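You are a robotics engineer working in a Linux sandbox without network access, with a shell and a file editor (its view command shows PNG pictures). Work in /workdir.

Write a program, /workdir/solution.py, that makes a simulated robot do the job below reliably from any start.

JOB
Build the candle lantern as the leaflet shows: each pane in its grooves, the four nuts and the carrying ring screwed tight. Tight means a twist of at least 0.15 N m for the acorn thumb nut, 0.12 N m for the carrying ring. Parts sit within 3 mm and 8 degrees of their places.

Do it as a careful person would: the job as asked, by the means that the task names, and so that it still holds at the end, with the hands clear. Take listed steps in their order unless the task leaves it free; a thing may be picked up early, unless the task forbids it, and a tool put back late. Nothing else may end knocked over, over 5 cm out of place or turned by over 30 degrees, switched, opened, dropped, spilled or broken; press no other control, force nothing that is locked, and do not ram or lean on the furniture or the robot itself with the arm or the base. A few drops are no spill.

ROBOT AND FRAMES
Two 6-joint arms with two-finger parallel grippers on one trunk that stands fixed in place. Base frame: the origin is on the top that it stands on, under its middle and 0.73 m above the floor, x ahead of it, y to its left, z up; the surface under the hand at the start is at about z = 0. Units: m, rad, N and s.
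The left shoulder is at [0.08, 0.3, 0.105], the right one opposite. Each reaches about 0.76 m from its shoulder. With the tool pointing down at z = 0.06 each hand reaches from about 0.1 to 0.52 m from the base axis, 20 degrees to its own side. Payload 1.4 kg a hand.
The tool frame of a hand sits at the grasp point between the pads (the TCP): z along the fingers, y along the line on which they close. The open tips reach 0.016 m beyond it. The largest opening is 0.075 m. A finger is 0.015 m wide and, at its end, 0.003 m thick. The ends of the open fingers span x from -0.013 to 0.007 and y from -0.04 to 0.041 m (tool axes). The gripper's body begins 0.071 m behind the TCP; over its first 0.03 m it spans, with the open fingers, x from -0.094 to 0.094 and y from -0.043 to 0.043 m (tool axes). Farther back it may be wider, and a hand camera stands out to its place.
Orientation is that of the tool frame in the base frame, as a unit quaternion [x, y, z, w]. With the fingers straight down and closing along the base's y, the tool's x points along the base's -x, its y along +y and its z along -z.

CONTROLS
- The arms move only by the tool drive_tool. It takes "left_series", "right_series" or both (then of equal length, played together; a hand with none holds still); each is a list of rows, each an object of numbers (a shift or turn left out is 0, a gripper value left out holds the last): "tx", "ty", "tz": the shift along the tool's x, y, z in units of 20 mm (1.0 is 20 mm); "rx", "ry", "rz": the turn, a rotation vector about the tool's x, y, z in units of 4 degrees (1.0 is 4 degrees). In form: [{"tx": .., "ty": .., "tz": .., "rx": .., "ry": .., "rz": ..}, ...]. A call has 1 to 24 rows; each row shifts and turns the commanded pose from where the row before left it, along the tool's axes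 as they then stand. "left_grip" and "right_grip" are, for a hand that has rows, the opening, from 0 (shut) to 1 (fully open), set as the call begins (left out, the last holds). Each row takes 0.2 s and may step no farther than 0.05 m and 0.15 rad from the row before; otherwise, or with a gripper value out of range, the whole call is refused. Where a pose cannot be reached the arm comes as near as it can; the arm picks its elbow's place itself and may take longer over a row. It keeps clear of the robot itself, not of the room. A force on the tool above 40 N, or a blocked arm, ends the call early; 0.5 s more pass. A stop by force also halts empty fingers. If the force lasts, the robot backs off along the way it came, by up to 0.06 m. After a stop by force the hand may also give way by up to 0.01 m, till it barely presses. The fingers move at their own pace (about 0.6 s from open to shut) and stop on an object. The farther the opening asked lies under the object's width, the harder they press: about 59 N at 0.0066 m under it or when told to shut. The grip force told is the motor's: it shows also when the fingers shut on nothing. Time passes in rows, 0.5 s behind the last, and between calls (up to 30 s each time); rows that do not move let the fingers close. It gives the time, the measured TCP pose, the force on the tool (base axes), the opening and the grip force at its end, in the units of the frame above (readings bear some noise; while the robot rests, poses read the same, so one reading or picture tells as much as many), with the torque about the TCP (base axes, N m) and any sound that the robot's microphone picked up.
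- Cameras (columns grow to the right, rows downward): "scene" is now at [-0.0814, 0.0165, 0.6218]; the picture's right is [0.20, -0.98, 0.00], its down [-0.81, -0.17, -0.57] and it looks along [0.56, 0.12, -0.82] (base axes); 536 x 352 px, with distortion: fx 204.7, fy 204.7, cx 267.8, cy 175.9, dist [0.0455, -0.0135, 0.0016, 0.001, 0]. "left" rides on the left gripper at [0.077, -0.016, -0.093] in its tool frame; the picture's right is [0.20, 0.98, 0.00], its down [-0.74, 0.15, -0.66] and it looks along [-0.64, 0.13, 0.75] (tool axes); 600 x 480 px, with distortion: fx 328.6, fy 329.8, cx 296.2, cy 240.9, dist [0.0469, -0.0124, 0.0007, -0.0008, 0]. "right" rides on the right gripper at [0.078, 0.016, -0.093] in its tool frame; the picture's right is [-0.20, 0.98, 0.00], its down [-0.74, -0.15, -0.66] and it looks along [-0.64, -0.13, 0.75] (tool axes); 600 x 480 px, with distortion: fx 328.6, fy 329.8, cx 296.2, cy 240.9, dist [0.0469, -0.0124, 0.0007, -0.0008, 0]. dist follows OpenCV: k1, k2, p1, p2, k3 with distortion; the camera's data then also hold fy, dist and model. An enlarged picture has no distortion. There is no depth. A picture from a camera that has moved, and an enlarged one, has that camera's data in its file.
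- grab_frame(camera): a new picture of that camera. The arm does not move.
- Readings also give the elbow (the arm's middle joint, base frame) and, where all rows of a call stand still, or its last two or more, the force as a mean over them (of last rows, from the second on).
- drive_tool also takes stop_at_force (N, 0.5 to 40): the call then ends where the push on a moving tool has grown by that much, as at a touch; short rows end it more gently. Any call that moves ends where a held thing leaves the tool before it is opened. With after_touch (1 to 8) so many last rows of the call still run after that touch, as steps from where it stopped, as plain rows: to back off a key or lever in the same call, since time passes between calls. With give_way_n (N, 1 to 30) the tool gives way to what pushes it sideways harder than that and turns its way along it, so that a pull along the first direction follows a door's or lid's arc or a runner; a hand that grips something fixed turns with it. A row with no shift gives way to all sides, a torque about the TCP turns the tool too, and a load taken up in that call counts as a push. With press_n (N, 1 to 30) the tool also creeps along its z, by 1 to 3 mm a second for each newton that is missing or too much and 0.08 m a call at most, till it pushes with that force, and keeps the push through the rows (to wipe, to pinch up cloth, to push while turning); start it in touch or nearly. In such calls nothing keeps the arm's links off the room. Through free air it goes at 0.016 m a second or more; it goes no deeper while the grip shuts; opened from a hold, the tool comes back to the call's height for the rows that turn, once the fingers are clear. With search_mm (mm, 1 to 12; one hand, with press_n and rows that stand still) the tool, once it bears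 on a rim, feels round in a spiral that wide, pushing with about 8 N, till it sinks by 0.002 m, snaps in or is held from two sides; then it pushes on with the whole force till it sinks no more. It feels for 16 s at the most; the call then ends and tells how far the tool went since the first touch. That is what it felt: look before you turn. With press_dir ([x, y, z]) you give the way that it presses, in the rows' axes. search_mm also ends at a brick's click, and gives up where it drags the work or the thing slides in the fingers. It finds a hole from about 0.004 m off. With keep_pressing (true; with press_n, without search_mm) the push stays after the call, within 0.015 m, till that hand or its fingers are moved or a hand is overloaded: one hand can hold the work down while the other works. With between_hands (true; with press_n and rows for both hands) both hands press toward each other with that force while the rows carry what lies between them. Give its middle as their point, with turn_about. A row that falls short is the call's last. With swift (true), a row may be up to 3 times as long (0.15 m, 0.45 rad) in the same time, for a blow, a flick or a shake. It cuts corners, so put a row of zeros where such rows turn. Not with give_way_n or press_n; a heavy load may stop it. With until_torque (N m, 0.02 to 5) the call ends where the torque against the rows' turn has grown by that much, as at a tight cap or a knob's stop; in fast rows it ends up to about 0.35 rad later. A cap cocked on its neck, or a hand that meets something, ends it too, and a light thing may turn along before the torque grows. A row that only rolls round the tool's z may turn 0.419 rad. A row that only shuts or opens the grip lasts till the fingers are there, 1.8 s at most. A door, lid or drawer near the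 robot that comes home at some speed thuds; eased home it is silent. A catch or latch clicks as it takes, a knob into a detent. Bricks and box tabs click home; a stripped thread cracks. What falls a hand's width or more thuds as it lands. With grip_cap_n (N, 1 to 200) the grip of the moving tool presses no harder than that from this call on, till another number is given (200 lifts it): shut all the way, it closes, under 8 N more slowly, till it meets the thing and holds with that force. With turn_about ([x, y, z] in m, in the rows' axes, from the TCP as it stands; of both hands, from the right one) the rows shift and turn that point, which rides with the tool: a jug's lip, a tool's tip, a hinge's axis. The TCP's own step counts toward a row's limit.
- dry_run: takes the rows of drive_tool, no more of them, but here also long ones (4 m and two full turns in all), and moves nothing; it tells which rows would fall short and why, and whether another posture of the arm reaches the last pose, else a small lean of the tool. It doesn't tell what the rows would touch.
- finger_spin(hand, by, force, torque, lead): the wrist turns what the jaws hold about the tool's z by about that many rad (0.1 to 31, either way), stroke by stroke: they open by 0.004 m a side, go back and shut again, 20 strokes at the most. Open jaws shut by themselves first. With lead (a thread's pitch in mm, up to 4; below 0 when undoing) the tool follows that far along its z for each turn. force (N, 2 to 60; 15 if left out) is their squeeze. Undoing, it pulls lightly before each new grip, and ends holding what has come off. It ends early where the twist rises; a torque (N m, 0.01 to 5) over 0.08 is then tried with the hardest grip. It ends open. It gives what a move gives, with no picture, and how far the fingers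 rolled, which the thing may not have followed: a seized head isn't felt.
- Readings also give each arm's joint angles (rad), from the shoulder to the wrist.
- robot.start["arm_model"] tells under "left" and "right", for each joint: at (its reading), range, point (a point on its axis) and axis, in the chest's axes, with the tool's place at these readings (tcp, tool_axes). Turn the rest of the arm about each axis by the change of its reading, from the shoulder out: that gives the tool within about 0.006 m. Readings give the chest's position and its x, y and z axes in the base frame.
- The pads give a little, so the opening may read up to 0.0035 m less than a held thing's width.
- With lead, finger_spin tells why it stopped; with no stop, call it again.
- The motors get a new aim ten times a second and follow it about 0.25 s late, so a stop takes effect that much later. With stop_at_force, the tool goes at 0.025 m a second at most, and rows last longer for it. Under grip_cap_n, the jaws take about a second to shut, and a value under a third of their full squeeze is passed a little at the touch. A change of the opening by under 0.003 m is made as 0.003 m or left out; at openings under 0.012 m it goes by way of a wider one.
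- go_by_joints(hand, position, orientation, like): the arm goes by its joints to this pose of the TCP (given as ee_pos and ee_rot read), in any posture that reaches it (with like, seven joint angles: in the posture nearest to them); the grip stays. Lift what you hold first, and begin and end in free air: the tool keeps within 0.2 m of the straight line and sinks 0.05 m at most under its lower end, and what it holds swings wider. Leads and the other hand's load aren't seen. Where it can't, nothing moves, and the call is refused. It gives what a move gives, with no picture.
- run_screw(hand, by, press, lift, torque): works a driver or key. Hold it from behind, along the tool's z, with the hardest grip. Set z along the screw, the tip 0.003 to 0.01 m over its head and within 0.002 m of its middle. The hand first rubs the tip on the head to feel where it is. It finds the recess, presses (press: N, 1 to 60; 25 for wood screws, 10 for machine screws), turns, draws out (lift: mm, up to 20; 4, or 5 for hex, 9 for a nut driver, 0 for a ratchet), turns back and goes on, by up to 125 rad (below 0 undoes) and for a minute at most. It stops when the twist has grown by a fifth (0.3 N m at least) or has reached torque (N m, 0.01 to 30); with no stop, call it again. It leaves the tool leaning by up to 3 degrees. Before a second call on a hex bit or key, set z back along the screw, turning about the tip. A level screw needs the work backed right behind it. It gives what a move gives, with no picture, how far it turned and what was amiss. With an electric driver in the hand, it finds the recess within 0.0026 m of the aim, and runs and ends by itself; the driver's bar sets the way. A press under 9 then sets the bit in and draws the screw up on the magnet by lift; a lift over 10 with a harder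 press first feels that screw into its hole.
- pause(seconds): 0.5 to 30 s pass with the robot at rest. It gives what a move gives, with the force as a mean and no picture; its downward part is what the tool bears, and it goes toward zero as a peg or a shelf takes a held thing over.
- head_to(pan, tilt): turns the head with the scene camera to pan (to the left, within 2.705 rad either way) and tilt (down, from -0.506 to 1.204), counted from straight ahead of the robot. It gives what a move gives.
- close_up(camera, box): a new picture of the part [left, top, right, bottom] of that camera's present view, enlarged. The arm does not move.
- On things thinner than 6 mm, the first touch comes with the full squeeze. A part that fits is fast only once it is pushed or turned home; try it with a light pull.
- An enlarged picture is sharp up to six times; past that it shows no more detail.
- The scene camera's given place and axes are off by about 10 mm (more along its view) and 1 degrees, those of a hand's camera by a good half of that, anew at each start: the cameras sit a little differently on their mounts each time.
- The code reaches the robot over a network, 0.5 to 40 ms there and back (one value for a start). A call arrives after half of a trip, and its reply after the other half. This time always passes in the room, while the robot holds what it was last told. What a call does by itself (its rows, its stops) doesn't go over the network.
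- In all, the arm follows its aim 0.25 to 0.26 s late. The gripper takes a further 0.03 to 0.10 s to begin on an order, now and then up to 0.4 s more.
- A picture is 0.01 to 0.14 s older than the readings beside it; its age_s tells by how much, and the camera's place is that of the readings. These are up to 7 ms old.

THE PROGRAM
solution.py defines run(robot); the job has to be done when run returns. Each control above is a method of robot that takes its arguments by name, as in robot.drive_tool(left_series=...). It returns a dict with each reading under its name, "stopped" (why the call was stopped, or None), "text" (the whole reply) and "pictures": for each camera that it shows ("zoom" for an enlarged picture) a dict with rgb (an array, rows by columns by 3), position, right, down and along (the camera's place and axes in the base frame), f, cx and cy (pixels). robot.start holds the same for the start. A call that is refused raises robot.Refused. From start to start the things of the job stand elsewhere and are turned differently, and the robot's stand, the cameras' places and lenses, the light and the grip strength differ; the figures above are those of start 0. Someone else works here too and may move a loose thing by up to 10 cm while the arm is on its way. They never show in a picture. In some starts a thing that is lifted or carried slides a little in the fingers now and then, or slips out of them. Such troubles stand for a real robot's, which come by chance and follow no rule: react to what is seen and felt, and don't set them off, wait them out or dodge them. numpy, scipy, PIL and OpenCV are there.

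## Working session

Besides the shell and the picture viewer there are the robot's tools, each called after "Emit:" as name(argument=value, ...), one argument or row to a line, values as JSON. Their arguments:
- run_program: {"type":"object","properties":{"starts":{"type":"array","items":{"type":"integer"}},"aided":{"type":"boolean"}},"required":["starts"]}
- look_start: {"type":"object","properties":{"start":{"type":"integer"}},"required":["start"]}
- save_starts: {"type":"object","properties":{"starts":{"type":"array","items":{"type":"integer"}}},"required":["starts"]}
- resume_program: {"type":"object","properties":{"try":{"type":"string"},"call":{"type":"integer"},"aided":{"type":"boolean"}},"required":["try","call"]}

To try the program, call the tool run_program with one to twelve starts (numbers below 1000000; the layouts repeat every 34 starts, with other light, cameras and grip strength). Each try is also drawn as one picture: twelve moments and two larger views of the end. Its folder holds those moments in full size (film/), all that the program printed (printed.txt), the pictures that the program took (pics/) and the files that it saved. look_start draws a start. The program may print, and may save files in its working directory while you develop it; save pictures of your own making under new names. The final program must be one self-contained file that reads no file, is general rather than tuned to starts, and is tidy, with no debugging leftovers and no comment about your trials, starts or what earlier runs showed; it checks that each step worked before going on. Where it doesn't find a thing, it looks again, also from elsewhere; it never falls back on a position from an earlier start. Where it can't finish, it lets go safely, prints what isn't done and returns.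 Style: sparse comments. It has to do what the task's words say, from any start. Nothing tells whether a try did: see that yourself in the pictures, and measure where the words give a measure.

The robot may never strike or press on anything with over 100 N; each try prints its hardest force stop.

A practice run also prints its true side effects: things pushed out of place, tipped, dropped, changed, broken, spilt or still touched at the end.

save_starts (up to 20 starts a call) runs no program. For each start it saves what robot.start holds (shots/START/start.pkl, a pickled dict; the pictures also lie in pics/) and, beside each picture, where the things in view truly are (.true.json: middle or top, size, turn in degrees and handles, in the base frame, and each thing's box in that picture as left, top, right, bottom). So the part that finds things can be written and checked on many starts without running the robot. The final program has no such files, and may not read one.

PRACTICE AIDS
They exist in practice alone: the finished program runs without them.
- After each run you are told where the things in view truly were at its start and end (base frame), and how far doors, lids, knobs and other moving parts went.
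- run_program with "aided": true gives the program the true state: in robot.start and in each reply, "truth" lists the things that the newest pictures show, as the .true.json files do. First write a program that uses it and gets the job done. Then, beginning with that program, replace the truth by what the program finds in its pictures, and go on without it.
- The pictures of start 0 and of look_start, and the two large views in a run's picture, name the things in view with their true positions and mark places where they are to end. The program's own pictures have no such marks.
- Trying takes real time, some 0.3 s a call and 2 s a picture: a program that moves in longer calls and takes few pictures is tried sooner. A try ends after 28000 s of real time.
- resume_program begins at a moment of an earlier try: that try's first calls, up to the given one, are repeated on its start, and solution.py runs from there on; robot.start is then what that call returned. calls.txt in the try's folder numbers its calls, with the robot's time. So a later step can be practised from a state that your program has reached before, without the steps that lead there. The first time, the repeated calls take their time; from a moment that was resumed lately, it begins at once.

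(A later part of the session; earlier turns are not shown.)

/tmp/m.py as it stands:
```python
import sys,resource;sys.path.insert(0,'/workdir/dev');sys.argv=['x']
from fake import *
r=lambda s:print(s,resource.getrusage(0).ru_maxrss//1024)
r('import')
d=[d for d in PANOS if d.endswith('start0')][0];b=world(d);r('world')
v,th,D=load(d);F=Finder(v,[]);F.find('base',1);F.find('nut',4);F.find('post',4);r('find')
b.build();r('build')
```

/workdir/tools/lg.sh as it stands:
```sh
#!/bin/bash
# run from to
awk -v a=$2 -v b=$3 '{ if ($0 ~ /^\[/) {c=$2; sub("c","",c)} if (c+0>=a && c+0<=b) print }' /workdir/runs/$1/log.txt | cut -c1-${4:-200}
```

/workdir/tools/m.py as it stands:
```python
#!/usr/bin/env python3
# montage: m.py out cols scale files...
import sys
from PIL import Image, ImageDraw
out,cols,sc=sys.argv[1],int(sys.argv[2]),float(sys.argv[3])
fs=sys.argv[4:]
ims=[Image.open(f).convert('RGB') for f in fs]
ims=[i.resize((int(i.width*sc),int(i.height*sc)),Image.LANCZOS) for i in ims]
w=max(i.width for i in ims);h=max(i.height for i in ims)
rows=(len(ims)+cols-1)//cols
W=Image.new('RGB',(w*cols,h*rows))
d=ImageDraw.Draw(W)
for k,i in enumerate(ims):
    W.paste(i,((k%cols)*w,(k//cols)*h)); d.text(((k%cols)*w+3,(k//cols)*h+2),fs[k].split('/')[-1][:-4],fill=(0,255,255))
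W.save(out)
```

```bash
cd /workdir; tools/lg.sh 043_start37 800 900 170 | grep -v "stroke 15.*False" | head -30; echo; tools/lg.sh 043_start45 885 975 170 | grep -v "stroke 15.*False" | head -30
```

```text
   !! 827 drive_tool stopped in row 13 (left hand): the torque grew by the amount asked; the commanded pose is now the measured one []
[783 c827 2717s cpu125] stroke 15 21.2 83 5.84 True 0.02 -0.09 2.1 [ 0.1 -1.1  0.2]
[784 c832 2741s cpu125] stroke 59 20.9 32 5.93 False 0.05 0.42 10.1 [-3.1 -4.6  8. ]
[785 c838 2767s cpu125] stroke 59 20.9 32 6.02 False 0.08 0.36 8.7 [-1.7 -2.3  8. ]
[786 c844 2790s cpu125] stroke 59 20.9 31 6.11 False 0.08 0.43 9.8 [-1.9 -1.5  7. ]
[787 c850 2817s cpu125] stroke 59 20.9 32 6.2 False 0.09 0.4 11.8 [-2.6 -0.7  5.9]
[788 c856 2831s cpu125] sits nut 0.872 [ 0.45 -0.41 -0.26  0.21 -0.05 -2.5 ]
[789 c856 2831s cpu125] TROUBLE the nut does not go tight
[790 c865 2844s cpu126] base False 0.865 [-0.04 -0.18 -0.04 -0.07 -0.07  0.05]
[796 c865 2845s cpu126] survey {'roof': 0, 'pane': 0, 'post': 0, 'socket': 0, 'candle': 0, 'ring': 1, 'nut': 3}
[797 c865 2846s cpu127] strokes left 40.0 140.0 80.0 -0.0
[798 c868 2856s cpu127] locate nut 0.81 [ 0.95 -0.78 -0.   -0.    0.    0.01] [ 0.74  0.33 -0.23 -0.16  0.02  0.14]
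[801 c871 2860s cpu127] locate nut 0.821 [-0.05 -0.31  0.   -0.01  0.    0.  ] [ 0.29  0.2   0.31 -0.05  0.01  0.04]
[804 c873 2862s cpu127] near grip [ 0.76 -0.09 -0.27 -0.26  0.16 -0.16]
[806 c873 2862s cpu127] at grip [ 0.76 -0.09 -0.27 -0.26  0.16 -0.16]
   !! 876 drive_tool stopped in row 3 (left hand): the torque grew by the amount asked; the commanded pose is now the measured one []
[807 c876 2872s cpu127] stroke 15 21.2 3 0.01 True -0.02 -0.05 2.2 [-0.2  5.7  0.7]
   !! 881 drive_tool stopped in row 3 (left hand): the torque grew by the amount asked; the commanded pose is now the measured one []
[808 c881 2887s cpu127] stroke 59 20.9 2 0.01 True 0.05 -0.08 10.6 [-1.2  6.3  0.2]
[809 c887 2901s cpu129] sits nut 0.766 [ 0.08 -0.22  0.2  -0.22  0.12  0.03]
[810 c887 2901s cpu129] done advance so1 ca1 po4 pa4 ro1 nu1 ri0
[811 c887 2901s cpu129] plan nut 1.022 right [0.0, 1.1, 1.09, 0.97]
[812 c890 2911s cpu130] locate nut 0.788 [-2.79 -0.44  0.    0.01  0.01  0.  ] [ 0.33  0.28  3.56  0.23 -0.47 -0.17]
[815 c893 2914s cpu130] locate nut 0.809 [-0.97 -0.51  0.    0.    0.01  0.  ] [-0.19  0.33  0.81  0.01 -0.1  -0.01]
[817 c895 2916s cpu130] near grip [ 0.24  0.12 -0.28  0.01 -0.14  0.25]
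[819 c895 2916s cpu130] at grip [ 0.24  0.12 -0.28  0.01 -0.14  0.25]
[820 c896 2918s cpu130] gripped nut 21.2 30.8

   !! 910 drive_tool stopped in row 15 (right hand): the torque grew by the amount asked; the commanded pose is now the measured one []
[903 c910 2916s cpu155] stroke 15 21.4 101 5.91 True 0.0 -0.07 1.1 [2.4 2.2 1.7]
[904 c915 2942s cpu155] stroke 59 20.9 33 6.0 False -0.05 0.2 6.0 [3.5 0.2 7.5]
[905 c921 2967s cpu155] stroke 59 20.9 31 6.09 False 0.11 0.44 15.0 [2.4 0.1 9.9]
[906 c927 2994s cpu155] stroke 59 20.7 31 6.17 False -0.08 0.51 12.7 [ 3.1 -0.4 11.4]
[907 c933 3020s cpu155] stroke 59 20.9 31 6.26 False -0.04 0.44 11.4 [2.8 0.2 8.6]
[908 c939 3032s cpu156] sits nut 0.885 [ 0.44 -0.44 -0.15 -0.04 -0.19 -0.52]
[909 c939 3032s cpu156] TROUBLE the nut does not go tight
[910 c948 3044s cpu156] base False 0.808 [-0.8   1.05 -0.06  0.11 -0.06  0.03]
[918 c948 3046s cpu158] survey {'roof': 0, 'pane': 0, 'post': 0, 'socket': 0, 'candle': 0, 'ring': 1, 'nut': 3}
[919 c948 3046s cpu158] strokes right 20.0 150.0 75.0 -0.0
[920 c951 3055s cpu158] locate nut 0.89 [-0.61 -1.47 -0.01 -0.   -0.01  0.05] [-0.08 -0.41 -2.96  0.56 -0.2  -0.2 ]
[923 c954 3058s cpu158] locate nut 0.872 [-0.69  0.55  0.01  0.   -0.01  0.03] [ 0.56  0.56  1.34  0.04 -0.12 -0.01]
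[925 c956 3060s cpu158] near grip [-0.55 -0.58  0.39 -0.1   0.35 -0.17]
[927 c956 3060s cpu158] at grip [-0.55 -0.58  0.39 -0.1   0.35 -0.17]
   !! 963 drive_tool stopped in row 11 (right hand): the torque grew by the amount asked; the commanded pose is now the measured one []
[929 c963 3108s cpu158] stroke 15 21.6 64 0.59 True -0.03 -0.09 3.6 [-1.7 -1.5 -0.1]
   !! 968 drive_tool stopped in row 6 (right hand): the torque grew by the amount asked; the commanded pose is now the measured one []
[930 c968 3124s cpu158] stroke 59 21.1 8 0.62 True -0.01 -0.06 10.5 [-4.2 -3.3  0.8]
[931 c974 3134s cpu159] sits nut 0.881 [-0.11  0.2   0.05 -0.07  0.04  0.08]
[932 c974 3134s cpu159] done advance so1 ca1 po4 pa4 ro1 nu1 ri0
[933 c974 3135s cpu159] plan nut 1.054 right [0.0, 1.17, 1.01, 1.09]
```

```bash
cd /workdir; grep -B2 "TROUBLE.*not where" runs/043_start{35,42,53,40}/log.txt | cut -c6-220; tools/lg.sh 043_start40 950 982 170; tools/lg.sh 043_start42 940 975 170;  tools/lg.sh 043_start42 1095 1120 170
```

```text
043_start35/log.txt-[84 c62 224s cpu35] plan socket 0.777 left [1.52, 1.52, 0.74, 0.7]
043_start35/log.txt-[85 c65 241s cpu36] locate socket 0.031 [-3.63 -4.85 -0.    0.   -0.    0.  ] [-2.3   3.1   0.69 -0.12 -0.13  0.06]
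043_start35/log.txt:[86 c65 241s cpu36] TROUBLE the socket is not where it was

043_start35/log.txt-[765 c905 3099s cpu127] plan nut 0.678 right [0.84, 1.02, 1.0, 0.88]
043_start35/log.txt-[766 c907 3104s cpu127] locate nut 0.519 [ 1.32 -0.26 -0.   -0.   -0.01 -0.  ] [-0.73  0.17 -2.25 -0.02  0.55  0.02]
043_start35/log.txt:[767 c907 3104s cpu127] TROUBLE the nut is not where it was

043_start35/log.txt-[1094 c1253 4407s cpu227] plan nut 1.054 right [1.14, 1.18, 1.07, 1.08]
043_start35/log.txt-[1095 c1258 4424s cpu228] locate nut 0.456 [ 0.79  1.26  0.    0.   -0.   -0.  ] [ 0.6  -0.81 -0.06  0.21  0.13 -0.17]
043_start35/log.txt:[1096 c1258 4424s cpu228] TROUBLE the nut is not where it was

043_start35/log.txt-[1129 c1270 4464s cpu235] plan nut 0.812 right [1.04, 1.1, 0.7, 0.77]
043_start35/log.txt-[1130 c1272 4470s cpu235] locate nut 0.524 [ 1.29 -0.55 -0.    0.   -0.01  0.03] [-0.74  0.36 -2.21  0.01  0.41 -0.01]
043_start35/log.txt:[1131 c1272 4470s cpu235] TROUBLE the nut is not where it was

043_start42/log.txt-[791 c923 3080s cpu130] plan nut 1.051 right [0.0, 1.18, 1.09, 1.07]
043_start42/log.txt-[792 c925 3084s cpu131] locate nut 0.059 [-3.37  1.46 -0.    0.   -0.    0.01] [-3.17 -0.95 -1.71  0.06 -0.1  -0.02]
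043_start42/log.txt:[793 c925 3084s cpu131] TROUBLE the nut is not where it was

043_start53/log.txt-[508 c536 1496s cpu84] plan roof 1.076 right [1.46, 1.52, 1.52, 1.52]
043_start53/log.txt-[509 c540 1511s cpu84] locate roof 0.423 [11.84 10.56  0.01 -0.    0.01  1.16] [ 4.72 -6.93 -5.79  0.43  0.19 -0.33]
043_start53/log.txt:[510 c540 1511s cpu84] TROUBLE the roof is not where it was

043_start40/log.txt-[289 c298 829s cpu49] done advance so1 ca1 po3 pa0 ro0 nu0 ri0
043_start40/log.txt-[290 c300 834s cpu50] locate post 0.476 [-0.01 -7.3  -1.94  0.06 -0.01 -0.03] [-6.12  2.75 -6.42 -0.19  0.97 -0.13]
043_start40/log.txt:[291 c300 834s cpu50] TROUBLE the post is not where it was
[713 c950 3420s cpu131] locate nut 0.796 [-0.21 -0.1  -0.    0.    0.01  0.  ] [-0.12  0.07  0.06  0.04 -0.16 -0.02]
[715 c951 3421s cpu131] near grip [-0.52 -0.13 -0.66  0.19 -0.08  0.07]
[717 c951 3421s cpu131] at grip [-0.52 -0.13 -0.66  0.19 -0.08  0.07]
[718 c952 3423s cpu131] gripped nut 21.1 33.7
INJECT nut
[719 c955 3431s cpu131] TROUBLE the nut was let go on purpose
[720 c965 3444s cpu131] base False 0.866 [-0.2   0.41  0.01  0.01 -0.03 -0.01]
[730 c965 3445s cpu133] survey {'roof': 0, 'pane': 0, 'post': 0, 'socket': 0, 'candle': 0, 'ring': 1, 'nut': 1}
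[731 c968 3453s cpu133] examine nut
[737 c968 3454s cpu134] examined nut [ 0.53 -0.33  0.01] 89.954
[738 c968 3454s cpu134] plan nut 0.0 left [0.0, 0.4, 0.12, 0.67]
[739 c968 3458s cpu137] relocate nut 0.2 None
[740 c968 3462s cpu142] relocate nut 0.2 None
[741 c968 3462s cpu142] TROUBLE no arm can bring the nut to its place
[742 c977 3480s cpu143] base False 0.863 [ 0.03  0.02  0.01  0.   -0.02  0.  ]
[752 c977 3482s cpu144] survey {'roof': 0, 'pane': 0, 'post': 0, 'socket': 0, 'candle': 0, 'ring': 1, 'nut': 1}
[753 c979 3490s cpu145] examine nut
[759 c979 3491s cpu145] examined nut [ 0.53 -0.33  0.01] 89.963
[760 c979 3491s cpu145] plan nut 0.0 left [0.0, 0.43, 0.12, 0.68]
[761 c979 3496s cpu150] relocate nut 0.2 None
[762 c979 3500s cpu154] relocate nut 0.2 None
[763 c979 3500s cpu154] TROUBLE no arm can bring the nut to its place
[812 c942 3116s cpu135] locate nut 0.819 [-0.09 -0.41 -0.   -0.    0.   -0.79] [-0.23  0.26 -0.21 -0.02 -0.03 -0.  ]
[814 c944 3118s cpu135] near grip [-0.65 -0.91 -0.16  0.02 -0.17 -0.08]
[816 c944 3118s cpu135] at grip [-0.65 -0.91 -0.16  0.02 -0.17 -0.08]
[817 c945 3120s cpu135] gripped nut 21.0 33.5
INJECT nut
[818 c948 3128s cpu135] TROUBLE the nut was let go on purpose
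[819 c958 3139s cpu136] base False 0.866 [-0.02 -0.16  0.03 -0.07  0.01 -0.03]
[824 c958 3141s cpu137] survey {'roof': 0, 'pane': 0, 'post': 0, 'socket': 0, 'candle': 0, 'ring': 1, 'nut': 0}
[830 c962 3152s cpu139] search nut [ 0.44 -0.14  0.01] [array([ 0.42, -0.17,  0.01])]
[831 c964 3158s cpu140] examine nut
[842 c964 3159s cpu141] examined nut [ 0.42 -0.17  0.01] 89.97
[843 c964 3159s cpu141] plan nut 0.0 left [0.0, 0.46, 0.84, 0.97]
[844 c964 3160s cpu141] relocate nut 0.45 [0.31 0.09]
[845 c966 3166s cpu142] locate nut 0.894 [-0.   -1.09  0.3  -1.   -0.03 -0.  ] [-0.77  0.69 -0.91 -0.08  1.28 -0.02]
[847 c968 3168s cpu142] locate nut 0.839 [-0.   -0.09 -0.56  0.48 -0.02  0.  ] [ 0.05  0.06 -0.61  0.    0.25  0.01]
[849 c970 3171s cpu142] near grip [ 0.8  -0.12 -0.17  0.09  0.15 -0.23]
[851 c970 3171s cpu142] at grip [ 0.8  -0.12 -0.17  0.09  0.15 -0.23]
[852 c971 3173s cpu142] gripped nut 21.0 34.5
[914 c1098 3809s cpu157] sits nut 0.854 [-0.11  0.97 -0.84 -0.13 -0.03  1.26]
[915 c1098 3809s cpu157] done advance so1 ca1 po4 pa4 ro1 nu3 ri0
[916 c1101 3817s cpu158] search nut [ 0.44 -0.14  0.01] []
[922 c1103 3822s cpu159] search nut [ 0.4  -0.18  0.01] [array([ 0.37, -0.14,  0.01])]
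[923 c1105 3828s cpu160] examine nut
[929 c1105 3829s cpu160] examined nut [ 0.37 -0.13  0.01] 0.021
[930 c1105 3829s cpu161] plan nut 0.0 left [0.0, 0.0, 0.75, 1.01]
[931 c1105 3830s cpu162] relocate nut 0.2 None
[932 c1105 3830s cpu162] TROUBLE no arm can bring the nut to its place
[933 c1114 3848s cpu163] base False 0.847 [ 0.35 -0.3   0.05 -0.08  0.03 -0.  ]
[937 c1114 3849s cpu164] survey {'roof': 0, 'pane': 0, 'post': 0, 'socket': 0, 'candle': 0, 'ring': 1, 'nut': 1}
[938 c1117 3863s cpu166] examine nut
[944 c1117 3863s cpu166] examined nut [ 0.37 -0.14  0.01] 0.022
[945 c1117 3864s cpu167] plan nut 0.0 left [0.0, 0.0, 0.62, 0.77]
[946 c1117 3865s cpu168] relocate nut 0.2 None
[947 c1117 3865s cpu168] TROUBLE no arm can bring the nut to its place
```

```bash
cd /workdir; python3 tools/m.py /tmp/m.png 3 0.7 runs/043_start35/L0766_locate.jpg runs/043_start35/L1095_locate.jpg runs/043_start35/L1130_locate.jpg runs/043_start40/L0290_locate.jpg runs/043_start53/L0509_locate.jpg $(ls runs/043_start42/pics/*zoom.png | awk -F/ '{split($4,a,"_"); if (a[1]+0<=1125) print a[1]+0, $0}' | sort -n | tail -1 | cut -d' ' -f2); cat src/78_site.py; tools/lg.sh 043_start35 1030 1062 200 | grep -v inspect | head -50
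```

```text
# ------------------------------------------------------ the lantern's place

class Step:
    """A step of the leaflet: its seats, each in all its equal turns, and how its parts get there."""

    def __init__(self, seats, height, guide_top, limit, turns=STILL):
        self.seats, self.limit, self.turns = above(seats, height), limit, turns
        self.entry, self.top = guide_top - height, max(ROD_TOP, guide_top) + 0.014 - height
        depth = min(0.013, self.entry + 0.002 if len(turns) > 1 else self.entry - 0.002)
        self.depths = np.linspace(depth, 0.004, int(depth / 0.004))[::-1]


STEPS = {"socket": Step(ROUND[None], FLOOR, PEG_TOP, 0.0004),
         "candle": Step(ROUND[None], FLOOR + CUP_FLOOR, FLOOR + CUP_TOP, 0.0004),
         "post": Step(CORNERS[:, None], FLOOR, ROD_TOP, 0.0003),
         "pane": Step(SIDES[:, None] @ TWO_WAYS, FLOOR, EAVES, 0.0003),
         "roof": Step(FOUR_WAYS[None], EAVES, ROD_TOP, 0.0003),
         "nut": Step(CORNERS[:, None] @ ROUND, SEAT_HEIGHT["nut"] + THREADS["nut"], ROD_TOP, 0.0003, FIRST_TURN),
         "ring": Step(ROUND[None], SEAT_HEIGHT["ring"] + THREADS["ring"], EAVES + STUD_TOP, 0.0003, FIRST_TURN)}
WALLS = plain((-66, 66, -66, 66, 0, 150), (-25, 25, -25, 25, 150, 205))
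ROD_GRIPS = (ROUND[:, None] @ pinch([70, 110], degrees(35, 60, 5), 5)).reshape(-1, 4, 4)
ROD_GAP = 0.028
DRAG_RADIUS = 0.074


@functools.cache
def hardest_tasks():
    """For each seat on the lantern's rim, the tool's ways to it that keep clear of the lantern, in the base's frame."""
    built, tasks = [Frame("base", shape=SHAPES["base"])], []
    for name, step in STEPS.items():
        parts = [Frame(name, T, shape=SHAPES[name]) for T in step.seats[:, 0]]
        if len(parts) == 4:
            ways, points = tool_ways(name, step.seats[0], step.top, step.turns), cloud_of(built + parts[1:])
            ways = ways[HOLDS[name].allows(ways)]
            tools = ways.reshape(-1, 4, 4)
            room = [shape.nearest(T, points) - margin for side in (1, -1)
                    for T, shape, margin in gripper(side, tools, HOLDS[name].gap, 0.008)]
            ways = ways[np.min(room, 0).reshape(len(ways), -1).min(1) > 0.006]
            tasks += list(FOUR_WAYS[:, None, None] @ ways[::len(ways) // 100 + 1, [0, ways.shape[1] // 2, -1]])
        built += parts
    return tasks


def dragged(pose, rods, pulls, steps=10):
    """The poses that the base goes through when rods (given in its frame) are pulled straight."""
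    poses = [np.tile(pose, (len(rods), 1, 1))]
    for _ in range(steps):
        lever = (poses[-1][:, :3, :3] @ rods[:, :3, 3:])[..., 0]
        spin = np.cross(lever, pulls / steps) / (DRAG_RADIUS ** 2 + 2 * ROD_AT ** 2)
        x, y, _ = (poses[-1][:, :3, 3] + pulls / steps - np.cross(spin, lever)).T
        poses.append(flat(x, y, yaw_of(poses[-1]) + spin[:, Z]))
    return np.stack(poses, 1)


class Arranger(Screwer):
    """Slides the base to where the arms reach all round it, and clears the table next to it."""

    def open_seats(self, name):
        taken = [f.T[:3, 3] for f in self.seated(name)]
        return np.concatenate([T for T in STEPS[name].seats if all(norm(T[0, :2, 3] - p[:2]) > 0.02 for p in taken)])

    def site_rating(self, poses, least=0):
        """The ease of the hardest step with the base at any of these poses, as long as that is above the least."""
        for pose, ways in itertools.product(poses, hardest_tasks()):
            if max(comfort(side, joints_for(side, pose @ ways)).max() for side in (1, -1)) < least:
                return 0
        rating = 1
        for pose, ways in itertools.product(poses, hardest_tasks()):
            rating = min(rating, max(self.ease(arm, pose @ ways, 0.03, self.things).max() for arm in self.arms))
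            if rating < least:
                return 0
        return rating

    def in_the_way(self, way):
        things = [f for f in self.things if not f.under(self.base)]
        rooms = [self.base.shape.nearest(way, cloud_of([f])) for f in things]
        return [f for f, room in zip(things, rooms) if room.min() < min(0.008, room[0] - 0.002)]

    def rod_grip(self, way, rod):
        """The ease, the arm and the grip for dragging the base along this way."""
        grips, plans = rod @ ROD_GRIPS, []
        for arm in self.arms:
            ease = self.ease(arm, backed(way[0] @ grips[:, None], np.array([0, HOVER / 2, HOVER])), ROD_GAP, ())
            some = np.flatnonzero(ease > 0.3)
            ways = backed(way[[5, -1, -1]] @ grips[some, None], np.array([0, 0, HOVER]))
            ease[some] = np.minimum(ease[some], self.ease(arm, ways, ROD_GAP, [self.base]))
            k = np.argmax(np.minimum(ease, 0.8) - 3 * grips[:, 2, 3] + 0.05 * ease)
            plans.append((ease[k], arm, grips[k]))
        return max(plans, key=lambda plan: plan[0])

    def plan_drag(self):
        """The cheapest drag to a good place: the base's way, the things in it, the arm and its grip."""
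        count = 2500
        rods = self.rng.choice(CORNERS, count)
        ways = dragged(self.base.T, rods, self.rng.normal(size=(count, 3)) * self.rng.uniform(0.01, 0.13, (count, 1)) * [1, 1, 0])
        x, y = ways[:, -1, :2, 3].T
        lengths = norm((ways[:, -1] - ways[:, 0])[:, :2, 3]) + 0.05 * abs(wrap(yaw_of(ways[:, -1]) - yaw_of(ways[:, 0])))
        best, plan = 0.5, None
        for k in np.argsort(lengths):
            if abs(x[k] - 0.265) > 0.075 or abs(y[k]) > 0.12 or lengths[k] > best:
                continue
            blockers = self.in_the_way(ways[k])
            cost = lengths[k] + sum(0.06 if f.name in HOLDS and f.name != "pane" else 1 for f in blockers)
            least = max(0.55, 0.75 - (best - cost) / 0.4)
            rating = cost < best and self.site_rating(ways[k, -1] @ turn(Z, degrees(-5, 5, 10)), least)
            if rating:
                ease, arm, grip = self.rod_grip(ways[k], rods[k])
                if ease > 0.4:
                    best, plan = cost + 0.4 * max(0, 0.75 - rating) - 0.005, (ways[k], blockers, arm, grip)
        return plan

    def drag(self, arm, way, grip):
        base = self.base
        if self.approach(arm, base, grip, ROD_GAP, backed):
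            arm.grip(0, 30)
            if 0.002 < arm.gap < 0.008:
                arm.follow(base.T @ inv(way[0]) @ way @ grip, 0.15, stop_at_force=30)
                log("dragged", arm.force, mmdeg(to_twist(inv(way[-1] @ grip) @ arm.hand.pose)))
                base.T = way[norm((way @ grip - arm.hand.pose)[:, :3, 3]).argmin()]
                arm.glide(arm.hand.pose)
            arm.grip(ROD_GAP)
        arm.glide(backed(arm.commanded, HOVER))

    def make_room(self, way, blockers=()):
        """Moves away the parts that are in the base's way or would be hard to reach once the walls are up."""
        walls = Frame("walls", way[-1], shape=WALLS)
        for part in [f for name in ("post", "roof", "nut", "ring", "socket", "candle") for f in self.loose(name)]:
            later = 0
            if part not in blockers:
                things = self.things
                self.things = [f for f in things if f is not self.base] + [walls]
                later = max(c.ease.max() for c in self.beginnings(part))
                self.things = things
            log("room", part.name, later)
            if later < 0.85:
                self.relocate(part, np.clip(1.3 * later, 0.2, 0.95), taken=apply(way[::5], WALLS.cloud[::3]).reshape(-1, 3))

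    def place_base(self):
        for attempt in range(4):
            log("site", self.site_rating([self.base.T]), self.base.T[:2, 3], yaw_of(self.base.T) / DEG)
            plan = not self.site_rating([self.base.T], 0.5 - 0.08 * attempt) and self.plan_drag()
            if not plan:
                break
            way, blockers, arm, grip = plan
            log("drag", way[-1, :2, 3], yaw_of(way[-1]) / DEG, [f.name for f in blockers], arm.name, grip[2, 3])
            self.make_room(way, blockers)
            self.drag(arm, way, grip)
            self.survey()
[907 c1030 3391s cpu176] miss [ 0.14  0.58  0.31  0.26 -0.2   0.29] [-2.4 -0.7 -1.6]
[908 c1030 3391s cpu176] peck -1.0 -1.6
[909 c1031 3396s cpu176] miss [ 1.23  0.62  5.79 -0.33 -0.68  0.43] [ 0.5 -0.9  9.1]
[910 c1032 3399s cpu176] miss [ 0.33  0.12 -0.    0.11 -0.19  0.23] [-3.  -1.4 -2.7]
[915 c1038 3408s cpu179] miss [-0.99 -1.12 -0.25  0.29  0.23 -0.34] [4.6 2.7 2.4]
[918 c1042 3417s cpu181] miss [-1.71 -1.1  -0.39 -0.39  0.2  -0.29] [-2.1 -2.6 -3.1]
[924 c1049 3428s cpu183] miss [ 0.35  0.36 -0.63  0.06 -0.17  0.04] [2.  1.9 0.6]
[925 c1049 3428s cpu183] peck -3.0 0.0
[926 c1050 3433s cpu183] miss [ 1.67  0.83  5.57 -0.16 -0.96  0.31] [ 1.2 -0.9 10.2]
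[927 c1051 3436s cpu183] miss [ 0.95  1.04 -0.13  0.11 -0.28  0.14] [-2.1 -2.3 -3.1]
[932 c1057 3445s cpu185] miss [-0.22 -0.34  0.06  0.05  0.96  0.13] [5.  2.8 2.4]
[933 c1057 3445s cpu185] peck 1.3 0.0
[934 c1058 3451s cpu185] miss [ 1.87 -0.04  5.76 -0.3  -0.66  0.11] [-0.4 -1.4  8.8]
[935 c1059 3454s cpu185] miss [ 1.69 -0.35  0.06  0.01 -0.24  0.05] [-3.  -1.6 -2.1]
[936 c1059 3454s cpu185] TROUBLE the nut does not go in
[937 c1060 3456s cpu185] relocate nut 1 [ 0.3  -0.16]
```

View /tmp/m.png

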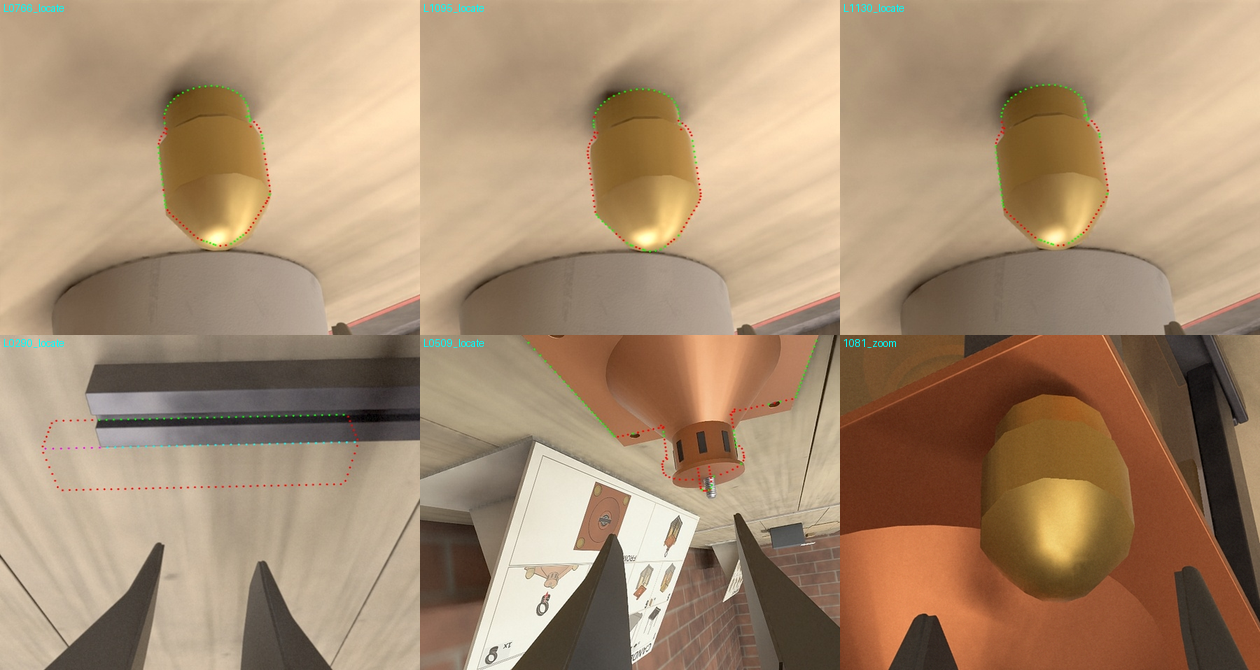

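```bash
cd /workdir; sed -n 150,248p src/20_shapes.py; tools/lg.sh 043_start35 925 975 230 | head -40
```

```text
def base_shape():
    s = Shape(0.005).box((-0.0658, 0.0658), (-0.0658, 0.0658), (0.01, RIM), DARK)
    s.lathe([(4, 18), (4, 26), (2.8, 28), (0, 28)], DARK, outline=False)
    for T in CORNERS:
        s.spacing = 0.008
        s.lathe([(2.75, 18), (2.75, 144)], STEEL, T)
        s.spacing = 0.002
        s.lathe([(2.95, 144), (2.95, 155.8), (1.75, 157), (0, 157)], SILVER, T)
    return s


def post_shape(grooved):
    s = Shape(0.003, creased=True).box((-POST_HALF, POST_HALF), (-POST_HALF, POST_HALF), (0, POST_LENGTH), DARK)
    if grooved:
        s.edges = s.edges[(s.edges[:, :2].max(1) < 0.0099) | (abs(s.edges[:, :2]).min(1) > 0.003)]
        notch = np.array([(10, -2.5, 0), (5, -2.5, 0), (5, 2.5, 0), (10, 2.5, 0)]) * MM
        bore = apply(turn(Z, degrees(0, 360, 60)), [(0.0036, 0, 0)])[:, 0]
        for z, up in ((0, (0, 0, -1)), (POST_LENGTH, (0, 0, 1))):
            for corners in (notch, notch[:, [Y, X, Z]], bore):
                for a, b in zip(corners + [0, 0, z], corners[1:] + [0, 0, z]):
                    s.line(a, b, up, up, DARK)
        s.spacing = 0.006
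        for a in np.r_[notch[::3], notch[::3, [Y, X, Z]]]:
            s.line(a, a + [0, 0, POST_LENGTH], *[np.rint(a / POST_HALF)] * 2, DARK)
    return s


def roof_shape():
    s = Shape().box((-0.066, 0.066), (-0.066, 0.066), (0, ROOF_PLATE), COPPER)
    s.lathe([(49, 3), (17.2, 36), (17.2, 58), (20, 58), (20, 61), (0, 61)], COPPER)
    s.spacing = 0.002
    return s.lathe([(2.8, 61), (2.8, 72), (1.8, 73), (0, 73)], SILVER)


def ring_shape():
    s = Shape(0.002).lathe([(0, 0), (13, 0), (13, 12), (7, 18), (0, 18)], DARK)
    hoop = shift(z=HOOP_AT) @ turn(X, PI / 2)
    s.lathe([(18, -4.5), (21, -4.5), (21, 4.5), (15.5, 4.5), (15.5, -4.5), (18, -4.5)], DARK, hoop, hollow=True)
    for k in range(8):
        corners = [(r * np.cos(a), r * np.sin(a), z) for r in (0.016, 0.021) for a in (k * PI / 4, (k + 1) * PI / 4)
                   for z in (-HOOP_HALF, HOOP_HALF)]
        s.solid(apply(hoop, corners), DARK, False, False)
    return s


def finger_shape(side):
    """The pad lies at y = 0. Each level gives z, the x of the two edges and the thickness."""
    levels = np.array([(16, 4.8, -5.8, 2.3), (14, 5.7, -7.8, 2.6), (6, 5.9, -15.3, 3.9), (-12, 6.1, -28.6, 6.8),
                       (-24, 6.3, -36.6, 11.4), (-55, 6.3, -90, 28), (-71, 6.3, -95, 28)]) * MM
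    s = Shape(0.0015)
    for pair in zip(levels, levels[1:]):
        s.solid([(x, side * (y + 0.00033), z) for z, *xs, thick in pair for x in xs for y in (0, thick)], DARK)
    z, lengthwise = s.edges[:, 2], abs(s.edges[:, 5]) > 0.3
    s.edges = s.edges[(lengthwise | (z > 0.0159)) & (z > -0.023)]
    return s


def plain(*boxes):
    s = Shape()
    for box in boxes:
        s.box(*(np.array(box).reshape(3, 2) * MM), DARK, outline=False)
    return s


def strut(s, a, b, half):
    corners = [np.add(end, d) for end in (a, b) for d in itertools.product((-half, half), repeat=3)]
    return s.solid(corners, DARK, outline=False)


def hand_shape(side):
    s = plain((-94, 7, -43, 43, -90, -71), (-94, -70, -20, 20, -110, -90))
    s.lathe([(30, -196), (30, -90)], DARK, shift(-0.044), outline=False)
    camera = 0.083, -0.017 * side, -0.104
    return strut(strut(s, camera, camera, 0.016), (-0.02, 0, -0.118), (0.07, -0.015 * side, -0.108), 0.005)


FINGERS = {side: finger_shape(side) for side in (1, -1)}
HANDS = {side: hand_shape(side) for side in (1, -1)}
ARM_LINKS = {1: plain((-32, 32, -38, 38, -32, 298)),
             2: plain((-90, -30, -36, 36, -20, 277), (-60, 34, -48, 48, -34, 34)),
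             3: plain((-35, 35, -40, 40, -35, 40), (-90, 40, -35, 35, 40, 108))}
PEDESTAL = plain((-45, 50, -48, 48, -105, 35), (-38, 38, -112, 112, -105, -100))
# The mast and the pedestal with the margins that the controller keeps from them.
MAST = strut(Shape(), (-0.012, 0, 0.01), (-0.13, 0, 0.62), 0.048)
FENCE = plain((-53, 58, -58, 58, -105, 42), (-58, 58, -132, 132, -105, -78))
SHAPES = {
    "base": base_shape(),
    "socket": Shape(0.002).lathe([(0, 0), (13, 0), (13, 17), (27, 17), (27, 20), (21, 20), (21, 36), (0, 36)], BRASS),
    "candle": Shape(0.003).lathe([(0, 0), (15.6, 0), (17.4, 2), (17.4, 62), (15.6, 64), (0, 64)], WAX)
    .lathe([(1, 64), (1, 72)], DARK, outline=False),
    "post": post_shape(False),
    "grooved post": post_shape(True),
    "pane": Shape().box((-PANE_HALF, PANE_HALF), (-0.0015, 0.0015), (0, PANE_HEIGHT), AMBER),
    "rack": Shape(0.006).box((-0.06, 0.06), (-0.085, 0.085), (0, 0.03), WOOD),
    "roof": roof_shape(),
    "nut": Shape(0.0012).lathe([(0, 0), (9.05, 0), (9.05, 5), (11.05, 7), (11.05, 19.3), (6.1, 26), (2.5, 28.7),
                                (0, 29)], BRASS),
    "ring": ring_shape(),
}
[814 c928 3162s cpu136] locate nut 0.686 [ 0.11 -0.14 -0.   -0.    0.   -0.04] [ 0.03  0.09 -0.07 -0.02 -0.02  0.02]
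[816 c929 3164s cpu137] near grip [-0.32  0.98  0.35 -0.15  0.04 -0.17]
[818 c929 3164s cpu137] at grip [-0.32  0.98  0.35 -0.15  0.04 -0.17]
[819 c930 3165s cpu137] gripped nut 21.3 31.3
[821 c934 3177s cpu138] inspect nut [0.7, 0.5, 0.74, 0.85] 0.401 [ 1.86  0.52 -2.53 -0.24 -2.38  0.04] [ 0.18 -1.03 -0.46 -0.07  0.04  0.04] [-1.17 -0.05  0.02  0.02  0.12  0.14]
[822 c937 3196s cpu141] inspect nut [0.72, 0.0, 0.78, 0.75, 0.92, 0.72] 0.192 [ 1.45  0.82 -2.22  0.48  0.4  -0.58] [-0.48 -1.57  0.05 -0.33  0.13  0.12] [-1.68  0.43  0.02 -0.07  0.16  0.37]
[823 c937 3196s cpu141] miss [-1.6   1.75 -0.92 -0.47  0.81  0.2 ] [-5.8 -3.7 -4. ]
[827 c943 3206s cpu143] inspect nut [0.7, 0.0, 0.79, 0.77, 0.91, 0.77] 0.145 [ 0.2  -0.12 -0.34 -0.03 -0.97  0.06] [-0.35  1.02  1.17  0.15  0.08 -0.22] [ 0.02 -0.17 -0.   -0.1  -0.22 -0.16]
[828 c943 3206s cpu143] miss [ 1.49  0.25 -1.28 -0.23 -0.87  0.22] [ 1.5  1.6 -0.6]
[833 c950 3220s cpu146] inspect nut [0.74, 0.0, 0.85, 0.74, 0.88, 0.72] 0.143 [ 0.12 -0.14 -0.07 -0.28 -0.35  0.27] [-0.52 -0.18 -0.98  0.22  0.19 -0.24] [-0.09  0.17 -0.01 -0.1  -0.16 -0.08]
[834 c950 3220s cpu146] miss [-0.19 -1.25  1.45  0.2  -0.22  0.13] [-6.7 -3.9 -4.8]
[836 c954 3229s cpu148] inspect nut [0.74, 0.0, 0.76, 0.76, 0.9, 0.73] 0.136 [ 0.1   0.1  -0.19 -0.2  -0.03  0.14] [ 0.31 -0.56 -0.04  0.14  0.05 -0.01] [ 0.07 -0.03  0.01 -0.06 -0.12 -0.07]
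[837 c954 3229s cpu148] miss [-0.23 -0.91  0.18  0.5  -0.15  0.26] [1.1 0.1 0.5]
[839 c955 3232s cpu148] peck -0.8 0.0
[840 c956 3235s cpu148] miss [ 0.75 -0.35  5.84 -0.08 -0.58  0.15] [ 3.4 -1.4 10.5]
[841 c957 3238s cpu148] miss [ 0.37 -1.34  1.04 -0.13 -0.14  0.13] [2.6 0.4 0.1]
[843 c961 3244s cpu150] inspect nut [0.73, 0.0, 0.79, 0.78, 0.88, 0.72] 0.141 [-0.1  -0.19  0.33 -0.34  0.08  0.29] [ 0.2   0.42 -0.89  0.24  0.1   0.17] [ 0.62 -0.29 -0.   -0.08 -0.1  -0.18]
[844 c961 3244s cpu150] miss [-0.21  0.    0.26  0.59  0.05  0.02] [3.4 2.2 2.1]
[845 c961 3244s cpu150] peck -1.0 0.0
[846 c962 3250s cpu150] miss [ 0.52  0.36  6.04 -0.05 -0.53  0.06] [ 2.6 -2.3  9.3]
[847 c963 3254s cpu150] miss [-0.25 -0.78  0.55 -0.04 -0.17  0.07] [-3.  -1.  -2.7]
[850 c968 3261s cpu153] inspect nut [0.74, 0.0, 0.81, 0.78, 0.9, 0.75] 0.142 [ 0.01  0.23 -0.04  0.43 -0.09 -0.48] [ 0.45 -0.33 -0.01  0.06 -0.04  0.07] [ 0.3  -0.42  0.   -0.05 -0.04 -0.16]
[851 c968 3261s cpu153] miss [ 0.38 -0.22 -1.09 -0.44 -0.03  0.2 ] [2.9 0.7 1. ]
[852 c968 3261s cpu153] peck -1.0 0.8
[853 c969 3267s cpu153] miss [ 0.07  0.45  5.44 -0.63 -0.64  0.4 ] [ 1.4 -1.6 11.4]
[854 c970 3271s cpu153] miss [-0.09  0.36  0.04 -0.3  -0.19  0.25] [-3.7 -1.1 -3. ]
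[857 c975 3278s cpu155] inspect nut [0.69, 0.0, 0.9, 0.8, 0.91, 0.77] 0.145 [-0.18 -0.08  0.15 -0.08  0.76 -0.26] [-1.12  1.38  0.34 -0.07  0.08 -0.17] [ 0.25 -0.19  0.   -0.02 -0.01  0.1 ]
[858 c975 3278s cpu155] miss [ 0.49  1.81 -0.3  -0.23  0.78  0.47] [-4.5 -2.4 -2.3]
```

```bash
cd /workdir; R=runs/043_start35; python3 tools/m.py /tmp/m.png 1 0.8 $R/L0843_inspect.jpg $R/L0850_inspect.jpg; tools/lg.sh 043_start35 1060 1135 200 | grep -v "stroke 15.*False"| cut -c1-150 | head -40
```

```text
[937 c1060 3456s cpu185] relocate nut 1 [ 0.3  -0.16]
[940 c1077 3495s cpu187] base False 0.619 [-0.43  0.66  0.04  0.06  0.17  0.8 ]
[941 c1077 3500s cpu190] base True 0.628 [-0.69  0.5   0.03 -0.02  0.29  0.76]
[970 c1077 3505s cpu194] survey {'roof': 0, 'pane': 0, 'post': 0, 'socket': 0, 'candle': 0, 'ring': 1, 'nut': 2}
[971 c1080 3519s cpu195] examine nut
[977 c1080 3519s cpu195] examined nut [ 0.3  -0.16  0.01] 0.02
[978 c1080 3520s cpu196] plan nut 1.017 left [1.04, 1.15, 0.99, 1.02]
[979 c1085 3539s cpu197] locate nut 0.783 [ 1.4   0.14  0.   -0.    0.01  1.49] [ 1.08 -0.1  -0.03  0.06 -0.44  0.06]
[981 c1087 3541s cpu197] locate nut 0.745 [ 0.83  0.14  0.   -0.    0.    0.17] [ 0.38 -0.09 -0.39 -0.01  0.01  0.01]
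[984 c1090 3544s cpu197] near grip [-0.2   0.8  -0.87  0.08  0.22 -0.12]
[986 c1090 3544s cpu197] at grip [-0.2   0.8  -0.87  0.08  0.22 -0.12]
[987 c1091 3546s cpu197] gripped nut 21.1 32.2
[989 c1095 3556s cpu198] inspect nut [0.72, 0.88, 0.87, 0.88] 0.289 [ 1.04 -0.19 -1.12 -0.67 -1.22  0.51] [-1.99 -0.1   0.68  0.39 -0.57  0.28] [ 0.67
[990 c1095 3556s cpu198] miss [-1.41  2.74  0.05  0.74 -1.07  0.87] [ 2.1 -2.4  1.7]
[996 c1103 3568s cpu199] inspect nut [0.67, 0.77, 0.81, 0.89] 0.282 [ 0.01 -0.08  0.05 -0.06 -0.26  0.06] [-0.1   0.65  0.17 -0.04  0.14 -0.14] [-0.19
[997 c1103 3568s cpu199] miss [ 0.89  0.95  0.05  0.03 -0.33  0.15] [-1.2 -0.1 -1.5]
[1000 c1107 3575s cpu201] inspect nut [0.64, 0.77, 0.81, 0.9] 0.288 [-0.02  0.05  0.03  0.01  0.02 -0.02] [ 0.3   0.97  0.25  0.01  0.04 -0.17] [-0.21
[1001 c1107 3575s cpu201] miss [ 0.3   1.   -0.81  0.01 -0.11  0.17] [ 1.2 -0.1  0.4]
[1003 c1110 3581s cpu202] inspect nut [0.64, 0.8, 0.82, 0.88] 0.285 [ 0.   -0.03  0.05 -0.04  0.02  0.04] [ 0.   -0.05 -0.32 -0.04  0.11 -0.02] [-0.14
[1004 c1110 3581s cpu202] miss [ 0.16 -0.48 -0.62  0.06  0.15 -0.22] [-2.7  2.2 -3.6]
[1005 c1110 3581s cpu202] peck -0.8 0.0
[1006 c1111 3585s cpu202] miss [ 2.54 -1.03  6.45 -0.11 -1.49 -0.24] [-1.5  1.8 11.2]
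[1007 c1112 3589s cpu202] miss [ 0.38 -0.23 -0.12 -0.05  0.01 -0.14] [-2.2  1.4 -3.2]
[1009 c1115 3594s cpu203] inspect nut [0.59, 0.8, 0.83, 0.87] 0.304 [ 0.02 -0.09 -0.03 -0.24 -0.11  0.18] [ 0.57 -0.92  0.17  0.01  0.23 -0.06] [-0.65
[1010 c1118 3611s cpu206] inspect nut [0.62, 0.77, 0.62, 0.83, 0.88, 0.75] 0.199 [-0.22 -0.17  0.24 -0.46  0.8   0.46] [ 0.73 -1.06  0.06  0.01  0.25 
[1011 c1118 3611s cpu206] miss [-0.62 -1.02 -0.92  0.59  1.08 -0.39] [ 0.9 -1.3  0.5]
[1015 c1124 3623s cpu208] inspect nut [0.64, 0.88, 0.59, 0.81, 0.88, 0.73] 0.178 [ 0.09  0.06 -0.13  0.18 -0.65 -0.14] [-0.04  0.54  0.09  0.13  0.11 
[1016 c1124 3623s cpu208] miss [ 0.16 -0.12 -0.6  -0.32 -0.99 -0.18] [ 2.6 -2.2  1.5]
[1017 c1124 3623s cpu208] peck -1.0 0.0
[1018 c1125 3630s cpu208] miss [ 1.99 -0.68  6.1  -0.33 -1.25 -0.32] [-3.7  3.3  8.6]
[1019 c1126 3634s cpu208] miss [ 1.02  0.68  0.37 -0.19 -0.32  0.01] [-3.   1.  -3.2]
[1021 c1130 3640s cpu210] inspect nut [0.68, 0.82, 0.64, 0.78, 0.88, 0.72] 0.2 [ 0.48 -0.05 -0.73  0.12 -0.17  0.08] [-0.34 -0.41  0.81  0.06  0.16  0
[1022 c1130 3640s cpu210] miss [ 0.26 -0.66 -0.95 -0.29 -0.14 -0.29] [ 2.9 -1.8  1.8]
[1023 c1130 3640s cpu210] peck -1.0 0.8
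[1024 c1131 3646s cpu210] miss [ 2.81 -1.26  5.68 -0.19 -1.19 -0.07] [-1.5  1.3 12. ]
[1025 c1132 3650s cpu210] miss [ 1.09 -0.77  0.47 -0.05 -0.3  -0.11] [-3.8  2.6 -5.7]
```

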